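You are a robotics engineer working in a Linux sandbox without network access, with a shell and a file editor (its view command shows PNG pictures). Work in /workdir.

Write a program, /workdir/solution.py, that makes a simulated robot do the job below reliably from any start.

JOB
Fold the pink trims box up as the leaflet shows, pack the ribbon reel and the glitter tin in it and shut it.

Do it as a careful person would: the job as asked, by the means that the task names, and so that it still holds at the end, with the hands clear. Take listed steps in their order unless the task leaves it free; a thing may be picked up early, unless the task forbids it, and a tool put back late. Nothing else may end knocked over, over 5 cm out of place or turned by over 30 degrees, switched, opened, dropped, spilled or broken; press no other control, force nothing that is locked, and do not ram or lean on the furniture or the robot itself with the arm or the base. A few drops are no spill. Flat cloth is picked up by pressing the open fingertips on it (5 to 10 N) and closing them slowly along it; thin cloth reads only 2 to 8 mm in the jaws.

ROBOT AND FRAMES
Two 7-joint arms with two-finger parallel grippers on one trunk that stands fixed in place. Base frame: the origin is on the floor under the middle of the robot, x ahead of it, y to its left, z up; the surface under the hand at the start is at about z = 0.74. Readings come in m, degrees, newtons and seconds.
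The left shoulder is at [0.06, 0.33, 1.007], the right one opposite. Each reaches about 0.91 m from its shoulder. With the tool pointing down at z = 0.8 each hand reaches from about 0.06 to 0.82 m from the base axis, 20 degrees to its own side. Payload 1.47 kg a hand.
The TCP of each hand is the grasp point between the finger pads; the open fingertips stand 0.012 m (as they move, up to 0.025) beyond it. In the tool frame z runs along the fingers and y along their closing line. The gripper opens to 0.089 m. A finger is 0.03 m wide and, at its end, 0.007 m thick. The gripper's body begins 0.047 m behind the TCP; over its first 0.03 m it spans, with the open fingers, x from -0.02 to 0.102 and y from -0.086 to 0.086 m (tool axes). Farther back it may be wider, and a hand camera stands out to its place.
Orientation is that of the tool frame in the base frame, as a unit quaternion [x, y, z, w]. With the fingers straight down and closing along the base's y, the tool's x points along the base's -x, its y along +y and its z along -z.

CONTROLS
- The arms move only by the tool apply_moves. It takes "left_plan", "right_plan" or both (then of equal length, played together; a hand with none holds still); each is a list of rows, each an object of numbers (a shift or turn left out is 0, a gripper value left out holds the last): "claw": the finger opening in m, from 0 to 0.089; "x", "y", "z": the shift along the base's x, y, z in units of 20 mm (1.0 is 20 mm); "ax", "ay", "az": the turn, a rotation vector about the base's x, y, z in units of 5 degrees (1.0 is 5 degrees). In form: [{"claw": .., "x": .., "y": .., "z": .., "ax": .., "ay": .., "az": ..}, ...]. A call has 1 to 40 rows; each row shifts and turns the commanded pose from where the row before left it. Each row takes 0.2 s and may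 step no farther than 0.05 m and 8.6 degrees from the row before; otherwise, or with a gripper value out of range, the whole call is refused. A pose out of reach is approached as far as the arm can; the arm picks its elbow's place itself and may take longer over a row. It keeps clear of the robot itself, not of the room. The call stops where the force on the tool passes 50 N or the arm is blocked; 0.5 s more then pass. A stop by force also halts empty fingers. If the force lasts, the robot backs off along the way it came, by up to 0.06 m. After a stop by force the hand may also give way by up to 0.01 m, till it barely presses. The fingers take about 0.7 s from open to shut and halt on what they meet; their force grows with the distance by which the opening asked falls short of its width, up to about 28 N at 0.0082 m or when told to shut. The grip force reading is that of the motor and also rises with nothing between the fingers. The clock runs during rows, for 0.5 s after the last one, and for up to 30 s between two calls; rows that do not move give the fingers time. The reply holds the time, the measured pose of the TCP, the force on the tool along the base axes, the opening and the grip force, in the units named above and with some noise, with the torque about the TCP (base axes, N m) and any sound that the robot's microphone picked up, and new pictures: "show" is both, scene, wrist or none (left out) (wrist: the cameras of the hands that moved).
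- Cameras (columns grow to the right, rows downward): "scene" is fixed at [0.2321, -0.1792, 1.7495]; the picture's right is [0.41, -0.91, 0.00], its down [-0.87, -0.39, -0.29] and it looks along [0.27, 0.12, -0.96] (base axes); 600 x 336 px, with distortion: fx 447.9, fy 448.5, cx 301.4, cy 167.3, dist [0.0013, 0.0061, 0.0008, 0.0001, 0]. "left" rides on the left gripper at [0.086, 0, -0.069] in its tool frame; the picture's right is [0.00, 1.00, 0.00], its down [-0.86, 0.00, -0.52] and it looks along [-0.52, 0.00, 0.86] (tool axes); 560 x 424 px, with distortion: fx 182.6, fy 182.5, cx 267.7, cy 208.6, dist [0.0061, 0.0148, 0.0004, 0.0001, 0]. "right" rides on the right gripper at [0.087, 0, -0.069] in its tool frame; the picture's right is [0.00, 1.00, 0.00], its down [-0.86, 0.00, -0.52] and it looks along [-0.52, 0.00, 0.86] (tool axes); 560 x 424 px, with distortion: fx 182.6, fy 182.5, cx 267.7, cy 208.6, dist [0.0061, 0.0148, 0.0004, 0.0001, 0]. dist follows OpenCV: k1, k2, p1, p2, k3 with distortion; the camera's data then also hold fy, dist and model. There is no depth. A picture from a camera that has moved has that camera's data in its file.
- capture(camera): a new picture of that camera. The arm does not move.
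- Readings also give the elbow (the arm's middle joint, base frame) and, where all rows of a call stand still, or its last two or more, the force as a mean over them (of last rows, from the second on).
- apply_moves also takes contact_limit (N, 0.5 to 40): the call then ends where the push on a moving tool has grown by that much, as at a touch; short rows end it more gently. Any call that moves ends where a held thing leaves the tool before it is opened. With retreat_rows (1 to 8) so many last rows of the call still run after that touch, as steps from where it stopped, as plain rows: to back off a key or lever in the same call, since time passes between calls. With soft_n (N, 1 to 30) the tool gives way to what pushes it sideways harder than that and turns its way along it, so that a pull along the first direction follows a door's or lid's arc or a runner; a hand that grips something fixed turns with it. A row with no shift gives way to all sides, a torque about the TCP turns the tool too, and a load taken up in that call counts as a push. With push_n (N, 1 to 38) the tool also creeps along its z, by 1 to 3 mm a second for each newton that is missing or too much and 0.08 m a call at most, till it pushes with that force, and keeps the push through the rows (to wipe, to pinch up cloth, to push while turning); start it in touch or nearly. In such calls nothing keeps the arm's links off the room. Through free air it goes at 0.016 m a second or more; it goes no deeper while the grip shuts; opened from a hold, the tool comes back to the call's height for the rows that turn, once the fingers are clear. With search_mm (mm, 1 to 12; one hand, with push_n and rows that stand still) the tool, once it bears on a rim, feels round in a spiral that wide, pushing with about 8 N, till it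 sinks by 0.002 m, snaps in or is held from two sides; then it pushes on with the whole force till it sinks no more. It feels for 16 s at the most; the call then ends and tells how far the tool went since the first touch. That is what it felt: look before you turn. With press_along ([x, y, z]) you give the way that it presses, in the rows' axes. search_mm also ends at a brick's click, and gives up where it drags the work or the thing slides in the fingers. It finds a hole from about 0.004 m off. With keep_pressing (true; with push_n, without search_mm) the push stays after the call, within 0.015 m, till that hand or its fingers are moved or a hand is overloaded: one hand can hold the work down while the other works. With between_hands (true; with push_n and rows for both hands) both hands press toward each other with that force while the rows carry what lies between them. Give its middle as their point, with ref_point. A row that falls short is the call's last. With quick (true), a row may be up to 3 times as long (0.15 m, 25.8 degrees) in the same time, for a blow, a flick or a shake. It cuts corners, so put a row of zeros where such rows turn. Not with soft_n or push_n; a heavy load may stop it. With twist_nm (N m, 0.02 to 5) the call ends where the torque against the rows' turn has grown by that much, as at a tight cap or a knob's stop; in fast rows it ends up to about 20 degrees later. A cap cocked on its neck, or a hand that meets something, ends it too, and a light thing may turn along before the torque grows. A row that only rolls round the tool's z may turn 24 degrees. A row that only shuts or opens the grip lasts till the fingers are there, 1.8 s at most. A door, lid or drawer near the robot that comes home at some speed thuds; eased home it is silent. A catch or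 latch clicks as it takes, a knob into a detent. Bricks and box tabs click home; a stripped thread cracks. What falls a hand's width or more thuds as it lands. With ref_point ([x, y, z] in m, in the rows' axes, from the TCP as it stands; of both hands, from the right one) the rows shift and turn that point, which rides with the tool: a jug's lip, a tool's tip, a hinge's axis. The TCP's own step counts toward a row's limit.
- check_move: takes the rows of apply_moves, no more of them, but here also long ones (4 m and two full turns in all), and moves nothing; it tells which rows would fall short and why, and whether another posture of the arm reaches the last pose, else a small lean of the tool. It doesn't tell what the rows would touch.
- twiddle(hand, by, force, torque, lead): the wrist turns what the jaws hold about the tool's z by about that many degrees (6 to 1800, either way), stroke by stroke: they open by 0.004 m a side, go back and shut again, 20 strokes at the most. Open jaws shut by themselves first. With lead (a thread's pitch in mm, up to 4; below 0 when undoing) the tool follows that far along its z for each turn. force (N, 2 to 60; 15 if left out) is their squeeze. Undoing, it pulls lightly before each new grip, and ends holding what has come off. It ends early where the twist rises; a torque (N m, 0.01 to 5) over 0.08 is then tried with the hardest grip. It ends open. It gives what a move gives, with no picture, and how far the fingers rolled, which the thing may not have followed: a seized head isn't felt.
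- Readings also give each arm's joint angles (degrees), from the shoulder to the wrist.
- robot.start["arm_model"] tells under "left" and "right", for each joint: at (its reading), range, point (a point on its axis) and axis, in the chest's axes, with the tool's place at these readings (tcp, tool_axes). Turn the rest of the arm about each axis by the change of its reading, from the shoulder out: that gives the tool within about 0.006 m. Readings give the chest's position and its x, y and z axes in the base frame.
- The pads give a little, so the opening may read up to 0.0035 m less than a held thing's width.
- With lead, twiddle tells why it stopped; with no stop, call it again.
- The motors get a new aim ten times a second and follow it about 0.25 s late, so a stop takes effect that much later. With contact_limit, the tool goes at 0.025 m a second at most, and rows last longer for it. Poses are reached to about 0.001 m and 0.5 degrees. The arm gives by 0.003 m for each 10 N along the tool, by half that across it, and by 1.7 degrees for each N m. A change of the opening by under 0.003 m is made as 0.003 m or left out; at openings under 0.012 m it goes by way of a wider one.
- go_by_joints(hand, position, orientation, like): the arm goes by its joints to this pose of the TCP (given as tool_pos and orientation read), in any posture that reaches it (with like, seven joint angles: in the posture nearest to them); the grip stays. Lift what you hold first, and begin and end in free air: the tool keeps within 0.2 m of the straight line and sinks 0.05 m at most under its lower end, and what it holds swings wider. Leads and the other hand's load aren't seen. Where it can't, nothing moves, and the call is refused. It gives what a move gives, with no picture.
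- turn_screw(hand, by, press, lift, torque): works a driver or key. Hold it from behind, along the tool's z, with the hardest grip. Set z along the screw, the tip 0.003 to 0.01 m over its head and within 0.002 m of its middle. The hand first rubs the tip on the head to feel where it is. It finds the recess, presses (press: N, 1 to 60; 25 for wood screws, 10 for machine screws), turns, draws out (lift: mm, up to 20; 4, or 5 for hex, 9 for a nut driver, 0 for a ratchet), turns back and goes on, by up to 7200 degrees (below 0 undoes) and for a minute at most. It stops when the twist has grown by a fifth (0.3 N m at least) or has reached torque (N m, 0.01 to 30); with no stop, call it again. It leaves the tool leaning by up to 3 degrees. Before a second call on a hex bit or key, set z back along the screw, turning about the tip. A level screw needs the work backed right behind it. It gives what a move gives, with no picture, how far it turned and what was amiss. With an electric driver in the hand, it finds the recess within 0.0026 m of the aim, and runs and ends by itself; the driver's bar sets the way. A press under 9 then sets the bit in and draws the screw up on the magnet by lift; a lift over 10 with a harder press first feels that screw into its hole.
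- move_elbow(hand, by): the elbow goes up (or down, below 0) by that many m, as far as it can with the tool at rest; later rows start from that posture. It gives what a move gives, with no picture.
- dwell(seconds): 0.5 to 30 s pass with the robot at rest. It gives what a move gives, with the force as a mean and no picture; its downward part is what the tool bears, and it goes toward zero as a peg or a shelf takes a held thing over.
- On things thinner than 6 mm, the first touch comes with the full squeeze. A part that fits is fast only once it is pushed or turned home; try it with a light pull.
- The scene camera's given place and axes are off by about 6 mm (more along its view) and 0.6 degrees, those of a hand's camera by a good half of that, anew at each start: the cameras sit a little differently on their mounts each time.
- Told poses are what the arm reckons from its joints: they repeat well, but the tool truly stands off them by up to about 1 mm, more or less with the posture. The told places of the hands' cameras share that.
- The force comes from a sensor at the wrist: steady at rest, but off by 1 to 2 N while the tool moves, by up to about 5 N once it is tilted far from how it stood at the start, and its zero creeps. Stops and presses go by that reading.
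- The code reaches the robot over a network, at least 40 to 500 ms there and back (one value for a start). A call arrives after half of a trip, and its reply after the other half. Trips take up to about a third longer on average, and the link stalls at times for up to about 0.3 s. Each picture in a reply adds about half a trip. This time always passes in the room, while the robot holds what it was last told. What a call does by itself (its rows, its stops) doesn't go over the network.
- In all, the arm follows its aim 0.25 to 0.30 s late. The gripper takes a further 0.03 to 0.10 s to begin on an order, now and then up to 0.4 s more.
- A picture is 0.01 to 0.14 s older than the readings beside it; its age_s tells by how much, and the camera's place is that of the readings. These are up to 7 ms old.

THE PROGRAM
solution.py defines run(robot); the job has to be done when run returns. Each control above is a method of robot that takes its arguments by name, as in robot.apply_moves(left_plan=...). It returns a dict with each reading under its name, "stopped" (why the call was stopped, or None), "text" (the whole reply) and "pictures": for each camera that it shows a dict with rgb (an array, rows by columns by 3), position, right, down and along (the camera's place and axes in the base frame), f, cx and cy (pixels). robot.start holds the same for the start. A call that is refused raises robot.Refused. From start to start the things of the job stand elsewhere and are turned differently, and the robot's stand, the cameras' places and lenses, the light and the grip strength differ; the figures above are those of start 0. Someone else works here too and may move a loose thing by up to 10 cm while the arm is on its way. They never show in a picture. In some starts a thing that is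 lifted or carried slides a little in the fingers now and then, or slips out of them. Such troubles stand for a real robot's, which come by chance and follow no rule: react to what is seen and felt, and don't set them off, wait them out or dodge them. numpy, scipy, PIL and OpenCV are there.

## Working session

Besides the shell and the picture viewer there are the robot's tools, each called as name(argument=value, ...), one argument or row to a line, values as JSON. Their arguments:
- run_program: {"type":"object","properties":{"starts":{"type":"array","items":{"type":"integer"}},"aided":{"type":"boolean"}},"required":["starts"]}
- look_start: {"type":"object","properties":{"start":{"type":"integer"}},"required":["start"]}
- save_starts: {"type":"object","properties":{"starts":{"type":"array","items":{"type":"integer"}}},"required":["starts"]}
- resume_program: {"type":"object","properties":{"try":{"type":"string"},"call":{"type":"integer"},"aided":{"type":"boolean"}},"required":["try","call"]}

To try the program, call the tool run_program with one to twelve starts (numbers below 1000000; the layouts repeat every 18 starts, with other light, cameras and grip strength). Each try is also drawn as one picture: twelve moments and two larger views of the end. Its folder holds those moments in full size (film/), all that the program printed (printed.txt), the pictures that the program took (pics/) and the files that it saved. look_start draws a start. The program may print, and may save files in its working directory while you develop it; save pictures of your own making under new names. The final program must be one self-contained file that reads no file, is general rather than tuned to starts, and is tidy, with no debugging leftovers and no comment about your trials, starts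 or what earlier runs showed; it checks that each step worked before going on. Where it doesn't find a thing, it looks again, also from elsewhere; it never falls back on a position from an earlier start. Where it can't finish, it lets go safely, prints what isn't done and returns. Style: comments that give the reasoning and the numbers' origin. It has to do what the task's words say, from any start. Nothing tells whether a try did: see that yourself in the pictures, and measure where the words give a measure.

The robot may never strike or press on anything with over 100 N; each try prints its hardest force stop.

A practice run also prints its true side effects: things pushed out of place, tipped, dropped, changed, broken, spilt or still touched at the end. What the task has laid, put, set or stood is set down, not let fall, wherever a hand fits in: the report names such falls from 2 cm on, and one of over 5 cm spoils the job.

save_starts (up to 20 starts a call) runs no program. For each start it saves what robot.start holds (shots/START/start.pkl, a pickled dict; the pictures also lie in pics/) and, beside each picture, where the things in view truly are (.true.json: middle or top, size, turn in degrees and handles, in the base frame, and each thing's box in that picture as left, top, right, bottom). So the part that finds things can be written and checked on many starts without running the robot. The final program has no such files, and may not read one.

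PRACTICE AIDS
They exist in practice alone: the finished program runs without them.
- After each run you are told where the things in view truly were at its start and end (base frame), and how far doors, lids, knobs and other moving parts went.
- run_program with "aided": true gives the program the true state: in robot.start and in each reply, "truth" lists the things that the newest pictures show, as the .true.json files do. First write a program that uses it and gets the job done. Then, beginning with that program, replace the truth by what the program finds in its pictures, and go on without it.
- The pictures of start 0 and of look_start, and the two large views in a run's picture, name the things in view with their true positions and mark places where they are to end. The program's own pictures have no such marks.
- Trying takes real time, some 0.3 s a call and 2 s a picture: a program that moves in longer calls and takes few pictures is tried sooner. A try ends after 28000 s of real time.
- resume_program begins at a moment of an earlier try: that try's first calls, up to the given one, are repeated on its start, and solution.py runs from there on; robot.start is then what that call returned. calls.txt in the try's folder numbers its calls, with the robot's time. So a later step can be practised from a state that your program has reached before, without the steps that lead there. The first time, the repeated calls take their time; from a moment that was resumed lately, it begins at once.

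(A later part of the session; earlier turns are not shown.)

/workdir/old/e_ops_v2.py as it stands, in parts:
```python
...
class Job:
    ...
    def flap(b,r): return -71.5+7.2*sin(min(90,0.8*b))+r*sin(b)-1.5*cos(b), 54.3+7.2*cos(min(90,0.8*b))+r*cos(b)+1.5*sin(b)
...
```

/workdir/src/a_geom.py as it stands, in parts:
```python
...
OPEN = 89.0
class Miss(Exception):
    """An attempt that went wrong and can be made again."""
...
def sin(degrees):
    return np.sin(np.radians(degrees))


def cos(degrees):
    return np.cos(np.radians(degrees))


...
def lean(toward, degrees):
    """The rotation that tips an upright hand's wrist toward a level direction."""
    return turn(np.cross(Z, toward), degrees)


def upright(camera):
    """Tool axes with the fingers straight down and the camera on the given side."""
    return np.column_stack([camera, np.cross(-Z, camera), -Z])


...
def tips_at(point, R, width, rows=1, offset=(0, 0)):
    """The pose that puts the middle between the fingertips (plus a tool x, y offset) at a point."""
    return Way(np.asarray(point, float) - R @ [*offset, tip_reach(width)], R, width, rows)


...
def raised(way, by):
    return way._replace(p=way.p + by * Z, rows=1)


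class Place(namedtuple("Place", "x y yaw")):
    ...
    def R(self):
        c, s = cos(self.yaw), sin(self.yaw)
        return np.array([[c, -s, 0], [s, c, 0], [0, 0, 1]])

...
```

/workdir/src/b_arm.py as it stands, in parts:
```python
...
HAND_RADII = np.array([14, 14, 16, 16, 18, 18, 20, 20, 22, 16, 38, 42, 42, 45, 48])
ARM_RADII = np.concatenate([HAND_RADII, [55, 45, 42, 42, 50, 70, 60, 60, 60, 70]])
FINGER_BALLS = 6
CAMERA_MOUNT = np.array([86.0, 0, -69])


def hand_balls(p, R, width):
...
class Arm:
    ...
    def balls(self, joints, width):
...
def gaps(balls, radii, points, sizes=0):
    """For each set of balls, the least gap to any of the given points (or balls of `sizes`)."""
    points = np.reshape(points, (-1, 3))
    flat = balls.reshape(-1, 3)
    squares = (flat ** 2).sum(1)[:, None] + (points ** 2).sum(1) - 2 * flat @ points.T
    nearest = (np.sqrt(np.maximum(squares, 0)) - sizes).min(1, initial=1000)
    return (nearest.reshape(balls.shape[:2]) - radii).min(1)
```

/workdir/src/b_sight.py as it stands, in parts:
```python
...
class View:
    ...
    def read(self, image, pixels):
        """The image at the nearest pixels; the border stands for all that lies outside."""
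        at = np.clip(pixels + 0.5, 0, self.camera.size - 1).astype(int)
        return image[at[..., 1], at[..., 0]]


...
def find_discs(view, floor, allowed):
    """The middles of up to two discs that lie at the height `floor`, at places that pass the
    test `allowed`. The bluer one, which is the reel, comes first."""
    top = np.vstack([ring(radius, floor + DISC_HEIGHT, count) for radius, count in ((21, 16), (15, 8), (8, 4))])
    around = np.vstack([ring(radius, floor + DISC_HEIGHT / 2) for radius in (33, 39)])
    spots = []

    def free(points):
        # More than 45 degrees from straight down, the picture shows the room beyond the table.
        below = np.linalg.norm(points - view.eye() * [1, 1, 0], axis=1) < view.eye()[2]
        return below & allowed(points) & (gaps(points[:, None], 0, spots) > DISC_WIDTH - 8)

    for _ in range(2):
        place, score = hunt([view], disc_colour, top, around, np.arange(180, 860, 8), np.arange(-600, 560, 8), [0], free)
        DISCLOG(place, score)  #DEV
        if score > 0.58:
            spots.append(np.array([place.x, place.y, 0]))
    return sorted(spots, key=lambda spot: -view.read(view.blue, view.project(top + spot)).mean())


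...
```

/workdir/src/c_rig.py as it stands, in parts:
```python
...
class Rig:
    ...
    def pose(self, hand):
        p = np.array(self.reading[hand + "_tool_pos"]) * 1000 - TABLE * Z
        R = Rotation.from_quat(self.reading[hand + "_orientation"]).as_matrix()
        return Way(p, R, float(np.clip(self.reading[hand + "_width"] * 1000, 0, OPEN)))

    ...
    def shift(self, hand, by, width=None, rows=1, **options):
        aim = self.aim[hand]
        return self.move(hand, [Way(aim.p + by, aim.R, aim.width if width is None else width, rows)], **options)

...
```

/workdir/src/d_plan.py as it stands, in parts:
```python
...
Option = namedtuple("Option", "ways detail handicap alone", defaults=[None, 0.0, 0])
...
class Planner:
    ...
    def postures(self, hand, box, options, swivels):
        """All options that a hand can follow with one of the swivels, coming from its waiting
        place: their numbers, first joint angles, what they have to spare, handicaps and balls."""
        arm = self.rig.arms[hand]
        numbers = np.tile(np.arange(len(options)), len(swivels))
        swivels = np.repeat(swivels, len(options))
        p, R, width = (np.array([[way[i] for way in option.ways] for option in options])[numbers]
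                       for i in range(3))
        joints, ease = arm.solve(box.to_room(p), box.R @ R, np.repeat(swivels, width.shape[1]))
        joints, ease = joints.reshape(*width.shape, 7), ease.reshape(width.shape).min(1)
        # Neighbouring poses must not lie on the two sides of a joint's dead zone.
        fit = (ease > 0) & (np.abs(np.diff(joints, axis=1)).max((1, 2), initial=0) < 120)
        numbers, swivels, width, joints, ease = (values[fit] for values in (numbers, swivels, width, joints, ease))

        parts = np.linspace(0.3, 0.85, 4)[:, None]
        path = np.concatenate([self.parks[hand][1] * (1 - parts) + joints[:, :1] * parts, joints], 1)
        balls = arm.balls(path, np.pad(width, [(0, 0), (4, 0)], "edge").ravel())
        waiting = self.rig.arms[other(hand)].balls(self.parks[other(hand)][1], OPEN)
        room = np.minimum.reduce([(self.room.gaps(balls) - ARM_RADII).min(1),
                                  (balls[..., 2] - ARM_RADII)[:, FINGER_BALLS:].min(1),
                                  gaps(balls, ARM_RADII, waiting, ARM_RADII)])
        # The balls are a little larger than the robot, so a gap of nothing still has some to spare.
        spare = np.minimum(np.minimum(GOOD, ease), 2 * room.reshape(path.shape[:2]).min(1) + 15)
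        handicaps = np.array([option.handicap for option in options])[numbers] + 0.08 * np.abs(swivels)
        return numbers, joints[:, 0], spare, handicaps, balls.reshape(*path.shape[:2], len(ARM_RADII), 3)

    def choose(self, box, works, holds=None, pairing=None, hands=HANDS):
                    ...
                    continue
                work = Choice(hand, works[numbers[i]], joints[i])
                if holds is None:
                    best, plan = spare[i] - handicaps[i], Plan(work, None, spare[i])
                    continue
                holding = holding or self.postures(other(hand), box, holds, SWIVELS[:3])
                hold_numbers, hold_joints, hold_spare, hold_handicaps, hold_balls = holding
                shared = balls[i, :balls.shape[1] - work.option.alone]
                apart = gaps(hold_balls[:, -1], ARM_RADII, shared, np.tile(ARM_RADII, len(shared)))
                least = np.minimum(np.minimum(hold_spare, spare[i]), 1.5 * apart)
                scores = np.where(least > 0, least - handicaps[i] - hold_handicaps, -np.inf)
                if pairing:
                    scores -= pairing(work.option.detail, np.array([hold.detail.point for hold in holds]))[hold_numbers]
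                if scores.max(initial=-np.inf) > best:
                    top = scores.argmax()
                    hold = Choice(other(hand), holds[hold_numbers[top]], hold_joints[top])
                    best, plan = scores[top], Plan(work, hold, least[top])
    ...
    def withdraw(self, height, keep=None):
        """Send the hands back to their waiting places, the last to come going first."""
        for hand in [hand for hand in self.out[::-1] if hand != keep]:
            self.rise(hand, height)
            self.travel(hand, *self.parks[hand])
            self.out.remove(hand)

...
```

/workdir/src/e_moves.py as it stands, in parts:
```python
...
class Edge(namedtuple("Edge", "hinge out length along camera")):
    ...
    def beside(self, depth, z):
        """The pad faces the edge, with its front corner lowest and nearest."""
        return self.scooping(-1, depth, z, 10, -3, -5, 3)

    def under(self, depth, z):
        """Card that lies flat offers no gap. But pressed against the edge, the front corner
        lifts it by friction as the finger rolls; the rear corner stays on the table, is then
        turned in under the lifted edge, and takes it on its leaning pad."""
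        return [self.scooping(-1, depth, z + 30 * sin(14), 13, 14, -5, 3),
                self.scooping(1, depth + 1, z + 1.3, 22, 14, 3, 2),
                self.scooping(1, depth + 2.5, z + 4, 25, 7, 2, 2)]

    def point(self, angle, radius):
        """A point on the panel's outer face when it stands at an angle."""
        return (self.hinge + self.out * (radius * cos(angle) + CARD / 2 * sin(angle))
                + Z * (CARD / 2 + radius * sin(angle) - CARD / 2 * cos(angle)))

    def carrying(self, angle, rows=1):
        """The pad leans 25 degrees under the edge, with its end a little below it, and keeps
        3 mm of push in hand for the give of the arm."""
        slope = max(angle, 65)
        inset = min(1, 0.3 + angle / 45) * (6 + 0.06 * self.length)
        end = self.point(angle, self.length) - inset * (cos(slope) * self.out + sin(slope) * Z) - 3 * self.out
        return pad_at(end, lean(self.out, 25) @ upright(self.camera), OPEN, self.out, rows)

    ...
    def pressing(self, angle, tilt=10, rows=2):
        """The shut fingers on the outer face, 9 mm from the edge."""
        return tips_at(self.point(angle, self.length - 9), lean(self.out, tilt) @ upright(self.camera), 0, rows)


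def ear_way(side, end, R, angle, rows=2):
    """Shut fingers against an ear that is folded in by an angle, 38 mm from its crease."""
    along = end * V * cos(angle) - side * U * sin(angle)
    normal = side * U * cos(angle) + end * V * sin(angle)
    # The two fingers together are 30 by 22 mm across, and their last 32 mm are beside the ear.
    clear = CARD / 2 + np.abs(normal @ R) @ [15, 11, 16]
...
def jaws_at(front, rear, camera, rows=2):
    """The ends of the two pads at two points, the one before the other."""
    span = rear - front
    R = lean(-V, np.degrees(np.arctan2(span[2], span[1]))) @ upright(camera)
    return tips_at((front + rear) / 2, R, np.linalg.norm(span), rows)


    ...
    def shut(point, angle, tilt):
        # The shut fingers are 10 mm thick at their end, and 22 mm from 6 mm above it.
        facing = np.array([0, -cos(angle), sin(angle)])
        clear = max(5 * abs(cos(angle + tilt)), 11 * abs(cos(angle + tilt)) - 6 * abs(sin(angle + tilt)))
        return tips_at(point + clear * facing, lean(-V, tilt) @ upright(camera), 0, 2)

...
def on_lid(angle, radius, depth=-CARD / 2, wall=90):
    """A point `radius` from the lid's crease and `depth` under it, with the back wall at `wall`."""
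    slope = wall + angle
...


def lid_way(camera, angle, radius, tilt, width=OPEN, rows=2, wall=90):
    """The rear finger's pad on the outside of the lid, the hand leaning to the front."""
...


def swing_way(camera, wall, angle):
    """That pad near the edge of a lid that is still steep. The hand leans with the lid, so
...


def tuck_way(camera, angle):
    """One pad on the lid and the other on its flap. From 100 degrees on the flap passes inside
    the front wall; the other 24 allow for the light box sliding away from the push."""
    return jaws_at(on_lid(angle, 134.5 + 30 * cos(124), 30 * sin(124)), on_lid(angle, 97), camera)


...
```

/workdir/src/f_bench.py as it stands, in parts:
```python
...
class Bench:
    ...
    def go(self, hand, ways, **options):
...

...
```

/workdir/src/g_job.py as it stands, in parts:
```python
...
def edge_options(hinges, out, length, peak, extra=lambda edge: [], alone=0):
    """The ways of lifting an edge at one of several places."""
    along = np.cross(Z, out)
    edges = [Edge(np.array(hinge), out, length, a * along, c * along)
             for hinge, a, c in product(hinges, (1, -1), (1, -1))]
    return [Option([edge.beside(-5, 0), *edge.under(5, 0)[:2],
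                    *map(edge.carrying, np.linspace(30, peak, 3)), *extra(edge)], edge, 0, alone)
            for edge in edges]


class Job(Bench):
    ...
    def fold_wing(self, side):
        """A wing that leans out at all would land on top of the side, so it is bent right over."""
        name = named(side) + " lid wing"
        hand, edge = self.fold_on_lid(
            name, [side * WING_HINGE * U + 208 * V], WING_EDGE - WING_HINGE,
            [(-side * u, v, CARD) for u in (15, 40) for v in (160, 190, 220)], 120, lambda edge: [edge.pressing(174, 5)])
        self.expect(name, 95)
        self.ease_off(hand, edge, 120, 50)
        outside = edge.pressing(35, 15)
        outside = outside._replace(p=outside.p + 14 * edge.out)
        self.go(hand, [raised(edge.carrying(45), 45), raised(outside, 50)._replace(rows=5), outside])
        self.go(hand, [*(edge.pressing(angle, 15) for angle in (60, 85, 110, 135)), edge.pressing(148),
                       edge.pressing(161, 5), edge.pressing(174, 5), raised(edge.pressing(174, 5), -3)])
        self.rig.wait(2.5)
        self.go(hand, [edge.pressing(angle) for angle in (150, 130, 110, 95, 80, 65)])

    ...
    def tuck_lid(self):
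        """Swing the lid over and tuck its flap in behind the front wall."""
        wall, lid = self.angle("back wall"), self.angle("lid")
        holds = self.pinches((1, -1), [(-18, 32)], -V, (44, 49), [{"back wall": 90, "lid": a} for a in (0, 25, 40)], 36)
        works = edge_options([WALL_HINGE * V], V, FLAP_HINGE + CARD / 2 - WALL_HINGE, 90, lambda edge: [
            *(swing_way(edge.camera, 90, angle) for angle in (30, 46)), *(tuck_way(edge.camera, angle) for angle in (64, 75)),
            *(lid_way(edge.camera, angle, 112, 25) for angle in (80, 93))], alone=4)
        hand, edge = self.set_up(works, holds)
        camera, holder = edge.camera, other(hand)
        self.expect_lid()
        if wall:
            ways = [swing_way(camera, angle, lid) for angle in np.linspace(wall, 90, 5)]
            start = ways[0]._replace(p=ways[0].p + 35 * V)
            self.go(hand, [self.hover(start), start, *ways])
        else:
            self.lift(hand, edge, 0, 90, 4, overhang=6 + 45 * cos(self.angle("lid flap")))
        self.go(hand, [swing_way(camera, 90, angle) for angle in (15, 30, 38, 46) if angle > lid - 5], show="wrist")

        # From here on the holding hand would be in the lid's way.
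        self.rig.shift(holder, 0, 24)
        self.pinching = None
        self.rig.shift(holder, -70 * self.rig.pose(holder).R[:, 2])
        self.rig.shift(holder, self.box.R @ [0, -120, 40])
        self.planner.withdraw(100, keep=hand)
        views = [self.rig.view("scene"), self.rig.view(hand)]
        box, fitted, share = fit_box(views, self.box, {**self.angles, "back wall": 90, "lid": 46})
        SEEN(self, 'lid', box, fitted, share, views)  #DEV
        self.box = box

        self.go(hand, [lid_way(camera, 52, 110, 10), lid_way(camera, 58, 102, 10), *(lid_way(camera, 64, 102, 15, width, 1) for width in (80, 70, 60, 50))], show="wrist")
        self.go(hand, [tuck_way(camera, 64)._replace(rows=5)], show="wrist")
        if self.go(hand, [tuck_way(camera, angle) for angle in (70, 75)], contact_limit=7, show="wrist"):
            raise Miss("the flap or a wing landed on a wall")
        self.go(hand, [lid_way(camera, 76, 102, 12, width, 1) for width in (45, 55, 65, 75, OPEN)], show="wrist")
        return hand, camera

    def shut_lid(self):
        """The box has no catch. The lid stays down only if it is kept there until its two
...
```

```bash
cd /workdir; cat tmp/meet.py; cat tmp/seq.py; cat tmp/sum.py; cat tmp/sh.sh; grep -h "meet the other" runs/06[02]*/dev.txt | cut -c1-260 | head -30
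```

```text
import sys; sys.path.insert(0,'/workdir/src')
from g_job import *
names=['f1','f1','f2','f2','f3','f3','kn','kn','cam','brk','b80','b115','b155','b200','b247','wrist','side','l80','l160','l240','elbow','u1','u2','u3','sh']
def rep(n,box,hand,jw,jh,way,label):
    st=pickle.load(open('/workdir/shots/%d/start.pkl'%n,'rb')); A={h:Arm(st,h) for h in HANDS}
    w=box.carry(way); j,e=A[hand].solve(w.p,w.R,jw[2])
    a=A[hand].balls(j,w.width)[0]; b=A[other(hand)].balls(np.array(jh,float),0)[0]
    D=np.linalg.norm(a[:,None]-b,axis=2)-ARM_RADII[:,None]-ARM_RADII
    o=np.dstack(np.unravel_index(np.argsort(D.ravel())[:4],D.shape))[0]
    print(label,j[0].round(),' '.join('%s-%s %.0f'%(names[i],names[k],D[i,k]) for i,k in o))
for n,box,jh,jw,al in ((7,Place(466,-122,160),[-7,13,1,118,7,81,11],[68,36,2,86,-8,49,-41],V),(17,Place(410,-104,180),[-17,9,5,124,24,72,21],[71,52,1,56,-12,73,-9],-V)):
    st=pickle.load(open('/workdir/shots/%d/start.pkl'%n,'rb')); R=Arm(st,'right'); p,Rr,*_=R.forward(np.array(jh,float)); jh=R.solve(p-105*Z,Rr,jh[2])[0][0]
    e=Edge(np.array([87.,208,0]),U,45.6,al,V)
    out=e.pressing(35,15); out=out._replace(p=out.p+14*U)
    for lab,w in (('hover',raised(e.beside(-5,0),108)),('beside',e.beside(-5,0)),('carry30',e.carrying(30)),('carry45',e.carrying(45)),('FAIL~',raised(e.carrying(45),35)),('out50',raised(out,50)),('out',out)): rep(n,box,'left',jw,jh,w,lab)
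st=pickle.load(open('/workdir/shots/17/start.pkl','rb')); L=Arm(st,'left'); p,Rr,*_=L.forward(np.array([74,33,1,93,-34,86,81.])); B=Place(341,-89,173.5)
for dz in (0,-144,-160,-200): rep(17,Place(0,0,0),'left',[0,0,1],[-50,-37,-2,147,-1,70,-51],Way(p[0]+dz*Z,Rr[0],0),'s17 hold %d'%dz)
B=Place(345,-152,174)
for n,B in ((8,Place(345,-152,174)),(17,Place(341,-89,173.5))):
  for w,pt,t in pressing_poses(np.array([[30.,0,3]])):
    if np.abs(w.R[:,2]-[-.35,-.60,-.72]).max()<.02 and np.abs(w.R[:,0]-[-.93,.12,.35]).max()<.02:
        for dz in (200,62,30,0): rep(n,B,'left',[0,0,1],[-50,-37,-2,147,-1,70,-51],raised(w,dz),'s%d hold +%d'%(n,dz))
# offline: plan every step in turn on a layout, with drags
import sys; sys.path.insert(0,'/workdir/src')
import g_job; from g_job import *
import time,glob,json,f_bench
Dev.file=open('/dev/null','w'); Dev.keep=False
FOOT=[716,790,721,782,811,734,834,697,629,881,750,770,618,650,772,700,810,610]
class Stop(Exception): pass
def layout(n):
    T={}
    for f in glob.glob('/workdir/shots/%d/pics/*.true.json'%n):
        for q in json.load(open(f))['things']: T[q['name']]=q
    P=lambda q:Place(q['centre'][0]*1000,q['centre'][1]*1000,q['yaw'])
    class RB:
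        Refused=Exception; start=pickle.load(open('/workdir/shots/%d/start.pkl'%n,'rb'))
    j=Job(RB()); j.box=P(T['pink trims box']); j.board=P(T['ribbon board']); j.room.blocks['board']=j.board,BOARD_HALF,24
    j.room.leaflet=Place(FOOT[n],j.box.y,0); j.room.table_front=min(j.board.to_room(rectangle(*BOARD_HALF,90))[:,0].min(),j.box.x-110)
    return j
out=[]
def PL(job,plan):
    out.append('%.0f'%plan.spare); raise Stop
f_bench.PLANNED=PL
def drag(self,route):
    try: odrag(self,route)
    except Stop: out[-1]='[drag %s->%d,%d,%d]'%(out[-1],*route[-1])
    self.box=route[-1]
odrag=Bench.drag; Bench.drag=drag
for n in eval(sys.argv[1]):
    j=layout(n); t=time.time(); out.clear(); s=int(-np.sign(cos(j.box.yaw))); out.append('%d: %d,%d,%d'%(n,*j.box))
    ops=[('s1',lambda:j.fold_side(s),{named(s)+' side':77}),('s2',lambda:j.fold_side(-s),{named(-s)+' side':77})]
    ops+=[('e',partial(j.fold_ear,a,e),{'%s %s ear'%(named(a),w):85}) for a in(1,-1) for e,w in((-1,'front'),(1,'back'))]
    ops+=[('wall',j.raise_front_wall,{'front wall':42}),('roll',j.roll_inner_wall,ROLLED),('seat',j.seat_tabs,{}),('wR',partial(j.fold_wing,1),{'right lid wing':95}),('wL',partial(j.fold_wing,-1),{'left lid wing':95}),('flap',j.fold_flap,{'lid flap':77}),('lid',j.shut_lid,{})]
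    for name,f,st in ops:
        out.append(name)
        try: f()
        except Stop: pass
        j.angles.update(st)
    print(' '.join(out),'t%.0f'%(time.time()-t),flush=True)
import sys,glob,re
for r in sys.argv[1:]:
  for d in sorted(glob.glob('/workdir/runs/%s*'%r),key=lambda d:int(d.split('start')[-1])):
    L=open(d+'/dev.txt').read().splitlines(); print('==',d.split('/')[-1],L[-1][:60])
    last=None
    for l in L:
        if '=====' in l:
            m=re.search(r'===== (.*) (\d) real',l)
            if m: last=m[1]
            if m and m[2]!='0': print('   ',l[:70])
        elif 'MISS' in l or 'seek' in l: print('   ',last,':',l[:150])
        elif 'survey' in l or 'glance' in l or ' lid ' in l[:10]:
            m=re.search(r'share ([\d.]+)/\d+ err\[\s*(\S+)\s+(\S+)\s*\] (\S+)',l)
            if m and (float(m[1])<0.72 or max(abs(float(m[2])),abs(float(m[3])))>(3 if 'survey' in l else 5)): print('   ',last,':',l[:110])
        elif ' discs ' in l:
            bad='ORDER' in l
            for sc,nm in re.findall(r' ([-\d.]+):(\S+)',l):
                if 'NONE' in nm: bad|=float(sc)>0.45
                else: bad|=float(sc)<0.68 or float(nm.split('~')[1])>5
            if bad: print('   ',last,':',l[:110])
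    S=[l for l in L if 'survey' in l]
    if S: print('    last',S[-1][:230])
#!/bin/bash
# sh.sh run from to
awk "/$2/,/$3/" /workdir/runs/$1/dev.txt | grep -v jump | sed 's/LBE=[0-9]* //; s/RBE=[0-9]* //; s/; the commanded pose is now the measured one//; s/the force on the tool passed its limit at/LIMIT/; s/(the readings are from after the stop)//; s/stopped in row/row/; s/the held thing left the tool/LEFT/; s/ (left hand)//; s/ (right hand)//' | cut -c1-${4:-170}
#59   l tip[16.2 -2.  73.2] e[-0.4  0.1 58.9] F[ 0.6 -0.1  0.6] w0 :: left hand out of reach, approached as far as the arm can: row 1 (row 1: the arm would meet the other arm; short by 0.03 m and 0.0 degrees)
#277   l tip[ 69.4 207.9  77.8] e[-58.4  -0.1  55.2] F[ 0.8 -0.9  0. ] w0 :: left hand out of reach, approached as far as the arm can: row 3 (row 3: the arm would meet the other arm; short by 0.011 m and 2.0 degrees)
#296   l tip[ 88.8 206.9 126. ] e[61.2 -0.7 73.6] F[ 1.1 -0.9 -0.5] w89 :: left hand out of reach, approached as far as the arm can: row 3 (row 3: the arm would meet the other arm; short by 0.005 m and 6.0 degrees)
#313   l tip[ 87.6 207.4 127.5] e[60.6 -0.4 74.9] F[ 0.9 -0.7 -0.1] w89 :: left hand out of reach, approached as far as the arm can: row 4 (row 4: the arm would meet the other arm; short by 0.027 m and 0.0 degrees)
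#330   l tip[ 94.5 205.1 119. ] e[65.4 -2.3 67. ] F[ 0.8 -0.7 -0.4] w89 :: left hand out of reach, approached as far as the arm can: row 2 (row 2: the arm would meet the other arm; short by 0.005 m and 5.0 degrees)
#262   l tip[ 74.3 208.   76.5] e[-53.9  -0.2  53.8] F[-0.2 -0.6 -0.2] w0 :: left hand out of reach, approached as far as the arm can: row 3 (row 3: the arm would meet the other arm; short by 0.006 m and 1.0 degrees)
#263   l tip[ 74.5 207.9  76.4] e[  0.1  -0.1 -34.5] F[ 0.  -0.6 -0.1] w0 :: left hand out of reach, approached as far as the arm can: row 1 (row 1: the arm would meet the other arm; short by 0.034 m and 0.0 degrees)
#264   l tip[ 74.5 207.9  76.5] e[ -9.3  10.2 -34.3] F[-0.1 -0.6 -0.2] w0 :: left hand out of reach, approached as far as the arm can: row 1 (row 1: the arm would meet the other arm; short by 0.019 m and 0.0 degrees)
#265   l tip[ 74.5 207.9  76.4] e[-18.6  20.2 -34.5] F[-0.1 -0.6 -0.2] w0 :: left hand out of reach, approached as far as the arm can: row 1 (row 1: the arm would meet the other arm; short by 0.022 m and 0.0 degrees)
#283   l tip[ 88.3 209.8 125.9] e[60.8  1.5 73.5] F[-0.1 -0.3  0. ] w89 :: left hand out of reach, approached as far as the arm can: row 3 (row 3: the arm would meet the other arm; short by 0.004 m and 5.0 degrees)
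#302   l tip[113.3 208.9  70.9] e[-18.2   0.7  49.4] F[ 0.4 -0.4 -0.1] w0 :: left hand out of reach, approached as far as the arm can: row 6 (row 6: the arm would meet the other arm; short by 0.007 m and 1.0 degrees)
#321   l tip[ 89.6 210.5 123.4] e[61.6  2.2 71.2] F[ 0.3 -0.2 -0.1] w89 :: left hand out of reach, approached as far as the arm can: row 3 (row 3: the arm would meet the other arm; short by 0.005 m and 5.0 degrees)
```

```bash
cd /workdir; cp -r src src_062; python - <<'EOF'
import re
def sub(f,a,b,c=1):
    s=open(f).read(); assert s.count(a)>=1,(f,a); open(f,'w').write(s.replace(a,b) if c==0 else s.replace(a,b,c))
sub('src/b_arm.py','''ARM_RADII = np.concatenate([HAND_RADII, [55, 45, 42, 42, 50, 70, 60, 60, 60, 70]])
FINGER_BALLS = 6
''','''ARM_RADII = np.concatenate([HAND_RADII, [55, 45, 42, 42, 50, 70, 60, 60, 60, 70]])
# The robot's own guard keeps a hand farther from the other upper arm and shoulder than their size calls for.
BERTHS = np.concatenate([ARM_RADII[:-4], [80, 85, 90, 135]])
FINGER_BALLS, SHOULDER_BALLS = 6, 3  # the first and the last so many
''')
sub('src/d_plan.py','''        room = np.minimum.reduce([(self.room.gaps(balls) - ARM_RADII).min(1),
                                  (balls[..., 2] - ARM_RADII)[:, FINGER_BALLS:].min(1),
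                                  gaps(balls, ARM_RADII, waiting, ARM_RADII)])''','''        room = np.minimum.reduce([(self.room.gaps(balls) - ARM_RADII)[:, :-SHOULDER_BALLS].min(1),
                                  (balls[..., 2] - ARM_RADII)[:, FINGER_BALLS:].min(1),
                                  gaps(balls, BERTHS, waiting, BERTHS)])''')
sub('src/d_plan.py','apart = gaps(hold_balls[:, -1], ARM_RADII, shared, np.tile(ARM_RADII, len(shared)))','apart = gaps(hold_balls[:, -1], BERTHS, shared, np.tile(BERTHS, len(shared)))')
sub('src/e_moves.py','''def tuck_way(camera, angle):
    """One pad on the lid and the other on its flap. From 100 degrees on the flap passes inside
    the front wall; the other 24 allow for the light box sliding away from the push."""
    return jaws_at(on_lid(angle, 134.5 + 30 * cos(124), 30 * sin(124)), on_lid(angle, 97), camera)
''','''def tuck_way(camera, angle, flap=128):
    """One pad on the lid and the other on its flap. From 100 degrees on the flap passes inside
    the front wall; the rest allows for the give of the card and of the pads."""
    radius = np.interp(flap, (60, 95, 128), (36, 33, 28))
    return jaws_at(on_lid(angle, 134.5 + radius * cos(flap), radius * sin(flap)), on_lid(angle, 95), camera)
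''')
sub('src/e_moves.py','''        return tips_at(self.point(angle, self.length - 9), lean(self.out, tilt) @ upright(self.camera), 0, rows)
''','''        return tips_at(self.point(angle, self.length - 9), lean(self.out, tilt) @ upright(self.camera), 0, rows)

    def changing_over(self):
        """From carrying the edge, up and round to the outside of it with the fingers shut."""
        outside = self.pressing(35, 15)
        outside = outside._replace(p=outside.p + 14 * self.out)
        return [raised(self.carrying(45), 45), raised(outside, 50)._replace(rows=5), outside]
''')
sub('src/g_job.py','''        outside = edge.pressing(35, 15)
        outside = outside._replace(p=outside.p + 14 * edge.out)
        self.go(hand, [raised(edge.carrying(45), 45), raised(outside, 50)._replace(rows=5), outside])
''','''        self.go(hand, edge.changing_over())
''')
sub('src/g_job.py','''for v in (160, 190, 220)], 120, lambda edge: [edge.pressing(174, 5)])''','''for v in (160, 190, 220)], 120,
            lambda edge: [edge.changing_over()[1], edge.pressing(174, 5)])''')
sub('src/g_job.py','''    return [Option([edge.beside(-5, 0), *edge.under(5, 0)[:2],
                    *map''','''    return [Option([edge.beside(-5, 0), *edge.under(5, 0)[:2], raised(edge.carrying(45), 70),
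                    *map''')
sub('src/g_job.py','''            *(swing_way(edge.camera, 90, angle) for angle in (30, 46)), *(tuck_way(edge.camera, angle) for angle in (64, 75)),
            *(lid_way(edge.camera, angle, 112, 25) for angle in (80, 93))], alone=4)''','''            swing_way(edge.camera, 90, 40), tuck_way(edge.camera, 46, 60), tuck_way(edge.camera, 46),
            tuck_way(edge.camera, 73), *(lid_way(edge.camera, angle, 112, 25) for angle in (80, 93))], alone=3)''')
s=open('src/g_job.py').read()
a=s.index('        self.go(hand, [swing_way(camera, 90, angle) for angle in (15, 30, 38, 46)')
b=s.index('        return hand, camera\n\n    def shut_lid')
s=s[:a]+'''        self.go(hand, [swing_way(camera, 90, angle) for angle in (15, 30, 38, 46) if angle > lid - 5], show="wrist")
        self.go(hand, [lid_way(camera, 46, radius, tilt) for radius, tilt in ((107, 0), (95, -14))], show="wrist")
        self.go(hand, [tuck_way(camera, 46, flap) for flap in (50, 65, 80, 95, 112, 128)], show="wrist")

        # From here on the holding hand would be in the lid's way.
        self.rig.shift(holder, 0, 24)
        self.pinching = None
        self.rig.shift(holder, -70 * self.rig.pose(holder).R[:, 2])
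        self.rig.shift(holder, self.box.R @ [0, -120, 40])
        self.planner.withdraw(100, keep=hand)

        self.go(hand, [tuck_way(camera, angle) for angle in (52, 58)], show="wrist")
        if self.go(hand, [tuck_way(camera, angle) for angle in (64, 69, 74)], contact_limit=7, show="wrist"):
            raise Miss("the flap or a wing landed on a wall")
        self.go(hand, [lid_way(camera, 76, 100, 12, width, 1) for width in (45, 55, 65, 75, OPEN)], show="wrist")
'''+s[b:]
open('src/g_job.py','w').write(s)
sub('src/b_sight.py','score > 0.58','score > 0.62')
EOF
(python tmp/seq.py "range(9)" > tmp/seqA.txt 2>&1 &) ; python tmp/seq.py "range(9,18)" > tmp/seqB.txt 2>&1; sleep 20; cat tmp/seqA.txt tmp/seqB.txt
```

```text
0: 537,-191,168 s1 33 s2 35 e 35 e 34 e 31 e 23 wall 35 roll 35 seat 35 wR [drag 35->489,-60,180] 31 wL 35 flap 35 lid [drag 35->489,-150,180] 32 t20
1: 593,-159,144 s1 35 s2 35 e 26 e 35 e [drag 35->592,-135,180] 35 e 35 wall 35 roll 29 seat 35 wR [drag 35->592,-15,160] 35 wL 35 flap 35 lid [drag 35->592,-30,200] 35 t30
2: 459,-156,169 s1 31 s2 35 e 28 e 35 e 35 e 35 wall 26 roll 31 seat 35 wR [drag 35->459,-60,180] 35 wL 35 flap 33 lid [drag 35->459,-105,180] 33 t26
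3: 529,-85,-147 s1 35 s2 34 e 35 e 27 e 35 e 35 wall 32 roll 23 seat 35 wR 35 wL [drag 35->529,30,-180] 32 flap 35 lid [drag 35->529,30,-160] 27 t25
4: 578,-284,177 s1 27 s2 [drag 35->535,-255,180] 35 e 35 e 34 e 30 e 32 wall 30 roll [drag 35->535,-180,180] 27 seat 35 wR [drag 35->535,-180,140] 35 wL [drag 35->535,-150,180] 34 flap 34 lid [drag 35->535,-195,180] 29 t28
5: 460,-197,-34 s1 33 s2 35 e [drag 35->460,-120,40] 29 e 35 e 27 e 35 wall 31 roll 20 seat 35 wR [drag 35->460,-210,0] 34 wL 35 flap [drag 35->460,-105,-40] 35 lid 28 t47
6: 525,-113,-157 s1 35 s2 [drag 35->525,-75,-200] 35 e 34 e 35 e 35 e 35 wall 35 roll 32 seat 35 wR 35 wL 35 flap 34 lid 33 t35
7: 526,-184,-178 s1 35 s2 24 e 35 e 31 e 35 e 35 wall 35 roll 24 seat 35 wR [drag 35->464,-90,-180] 23 wL 35 flap 35 lid [drag 35->464,-135,-180] 29 t36
8: 345,-152,174 s1 35 s2 35 e [drag 35->450,30,140] 30 e 28 e 35 e 35 wall 26 roll [drag 35->405,-30,180] 31 seat 35 wR [drag 35->405,15,200] 32 wL 33 flap 34 lid [drag 35->405,-90,180] 29 t38
9: 664,-196,168 s1 35 s2 [drag 35->519,-240,180] 35 e 35 e 33 e 35 e 35 wall 35 roll [drag 35->519,-150,180] 34 seat 35 wR [drag 35->519,-105,220] 34 wL [drag 35->519,-120,180] 35 flap 35 lid [drag 35->564,-135,180] 23 t26
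10: 507,-191,-161 s1 35 s2 35 e 35 e 34 e 35 e 35 wall 34 roll [drag 35->483,-105,-180] 35 seat 35 wR [drag 35->528,-90,-200] 35 wL 35 flap 35 lid [drag 35->483,-120,-180] 28 t32
11: 605,-119,-169 s1 35 s2 [drag 35->556,-90,-220] 35 e 35 e 35 e 25 e [drag 35->556,-120,-180] 35 wall 27 roll 35 seat 35 wR [drag 35->556,-15,-180] 30 wL [drag 35->556,-30,-200] 35 flap 35 lid [drag 35->556,-105,-180] 35 t48
12: 426,-142,175 s1 35 s2 35 e 28 e 35 e 35 e 35 wall [drag 35->426,-150,180] 35 roll 27 seat 35 wR [drag 35->426,-30,160] 29 wL 35 flap [drag 35->426,-30,180] 35 lid [drag 35->426,-120,180] 29 t31
13: 448,-210,174 s1 35 s2 35 e 27 e 35 e 35 e 35 wall 34 roll 28 seat 35 wR [drag 35->448,-60,180] 35 wL 35 flap 35 lid 35 t24
14: 480,-197,-141 s1 35 s2 35 e 35 e 35 e 35 e 35 wall 33 roll [drag 35->480,-45,-180] 34 seat 35 wR 35 wL 35 flap 35 lid 34 t23
15: 506,-178,147 s1 35 s2 35 e 33 e 32 e 26 e [drag 35->506,-135,180] 35 wall 35 roll 26 seat 35 wR [drag 35->506,-15,180] 35 wL 35 flap 35 lid [drag 35->506,-60,180] 35 t28
16: 576,-258,-178 s1 33 s2 [drag 35->576,-225,-220] 35 e 30 e 35 e [drag 35->576,-255,-160] 35 e 35 wall 35 roll [drag 35->576,-150,-180] 27 seat 35 wR [drag 35->576,-165,-220] 35 wL [drag 35->576,-150,-200] 35 flap 32 lid [drag 35->576,-210,-180] 35 t30
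17: 339,-89,174 s1 35 s2 35 e [drag 35->384,-90,180] 26 e 27 e 35 e 34 wall [drag 35->384,-135,180] 35 roll 22 seat 35 wR [drag 35->384,15,200] 35 wL 35 flap 35 lid [drag 35->429,-30,180] 23 t39
```

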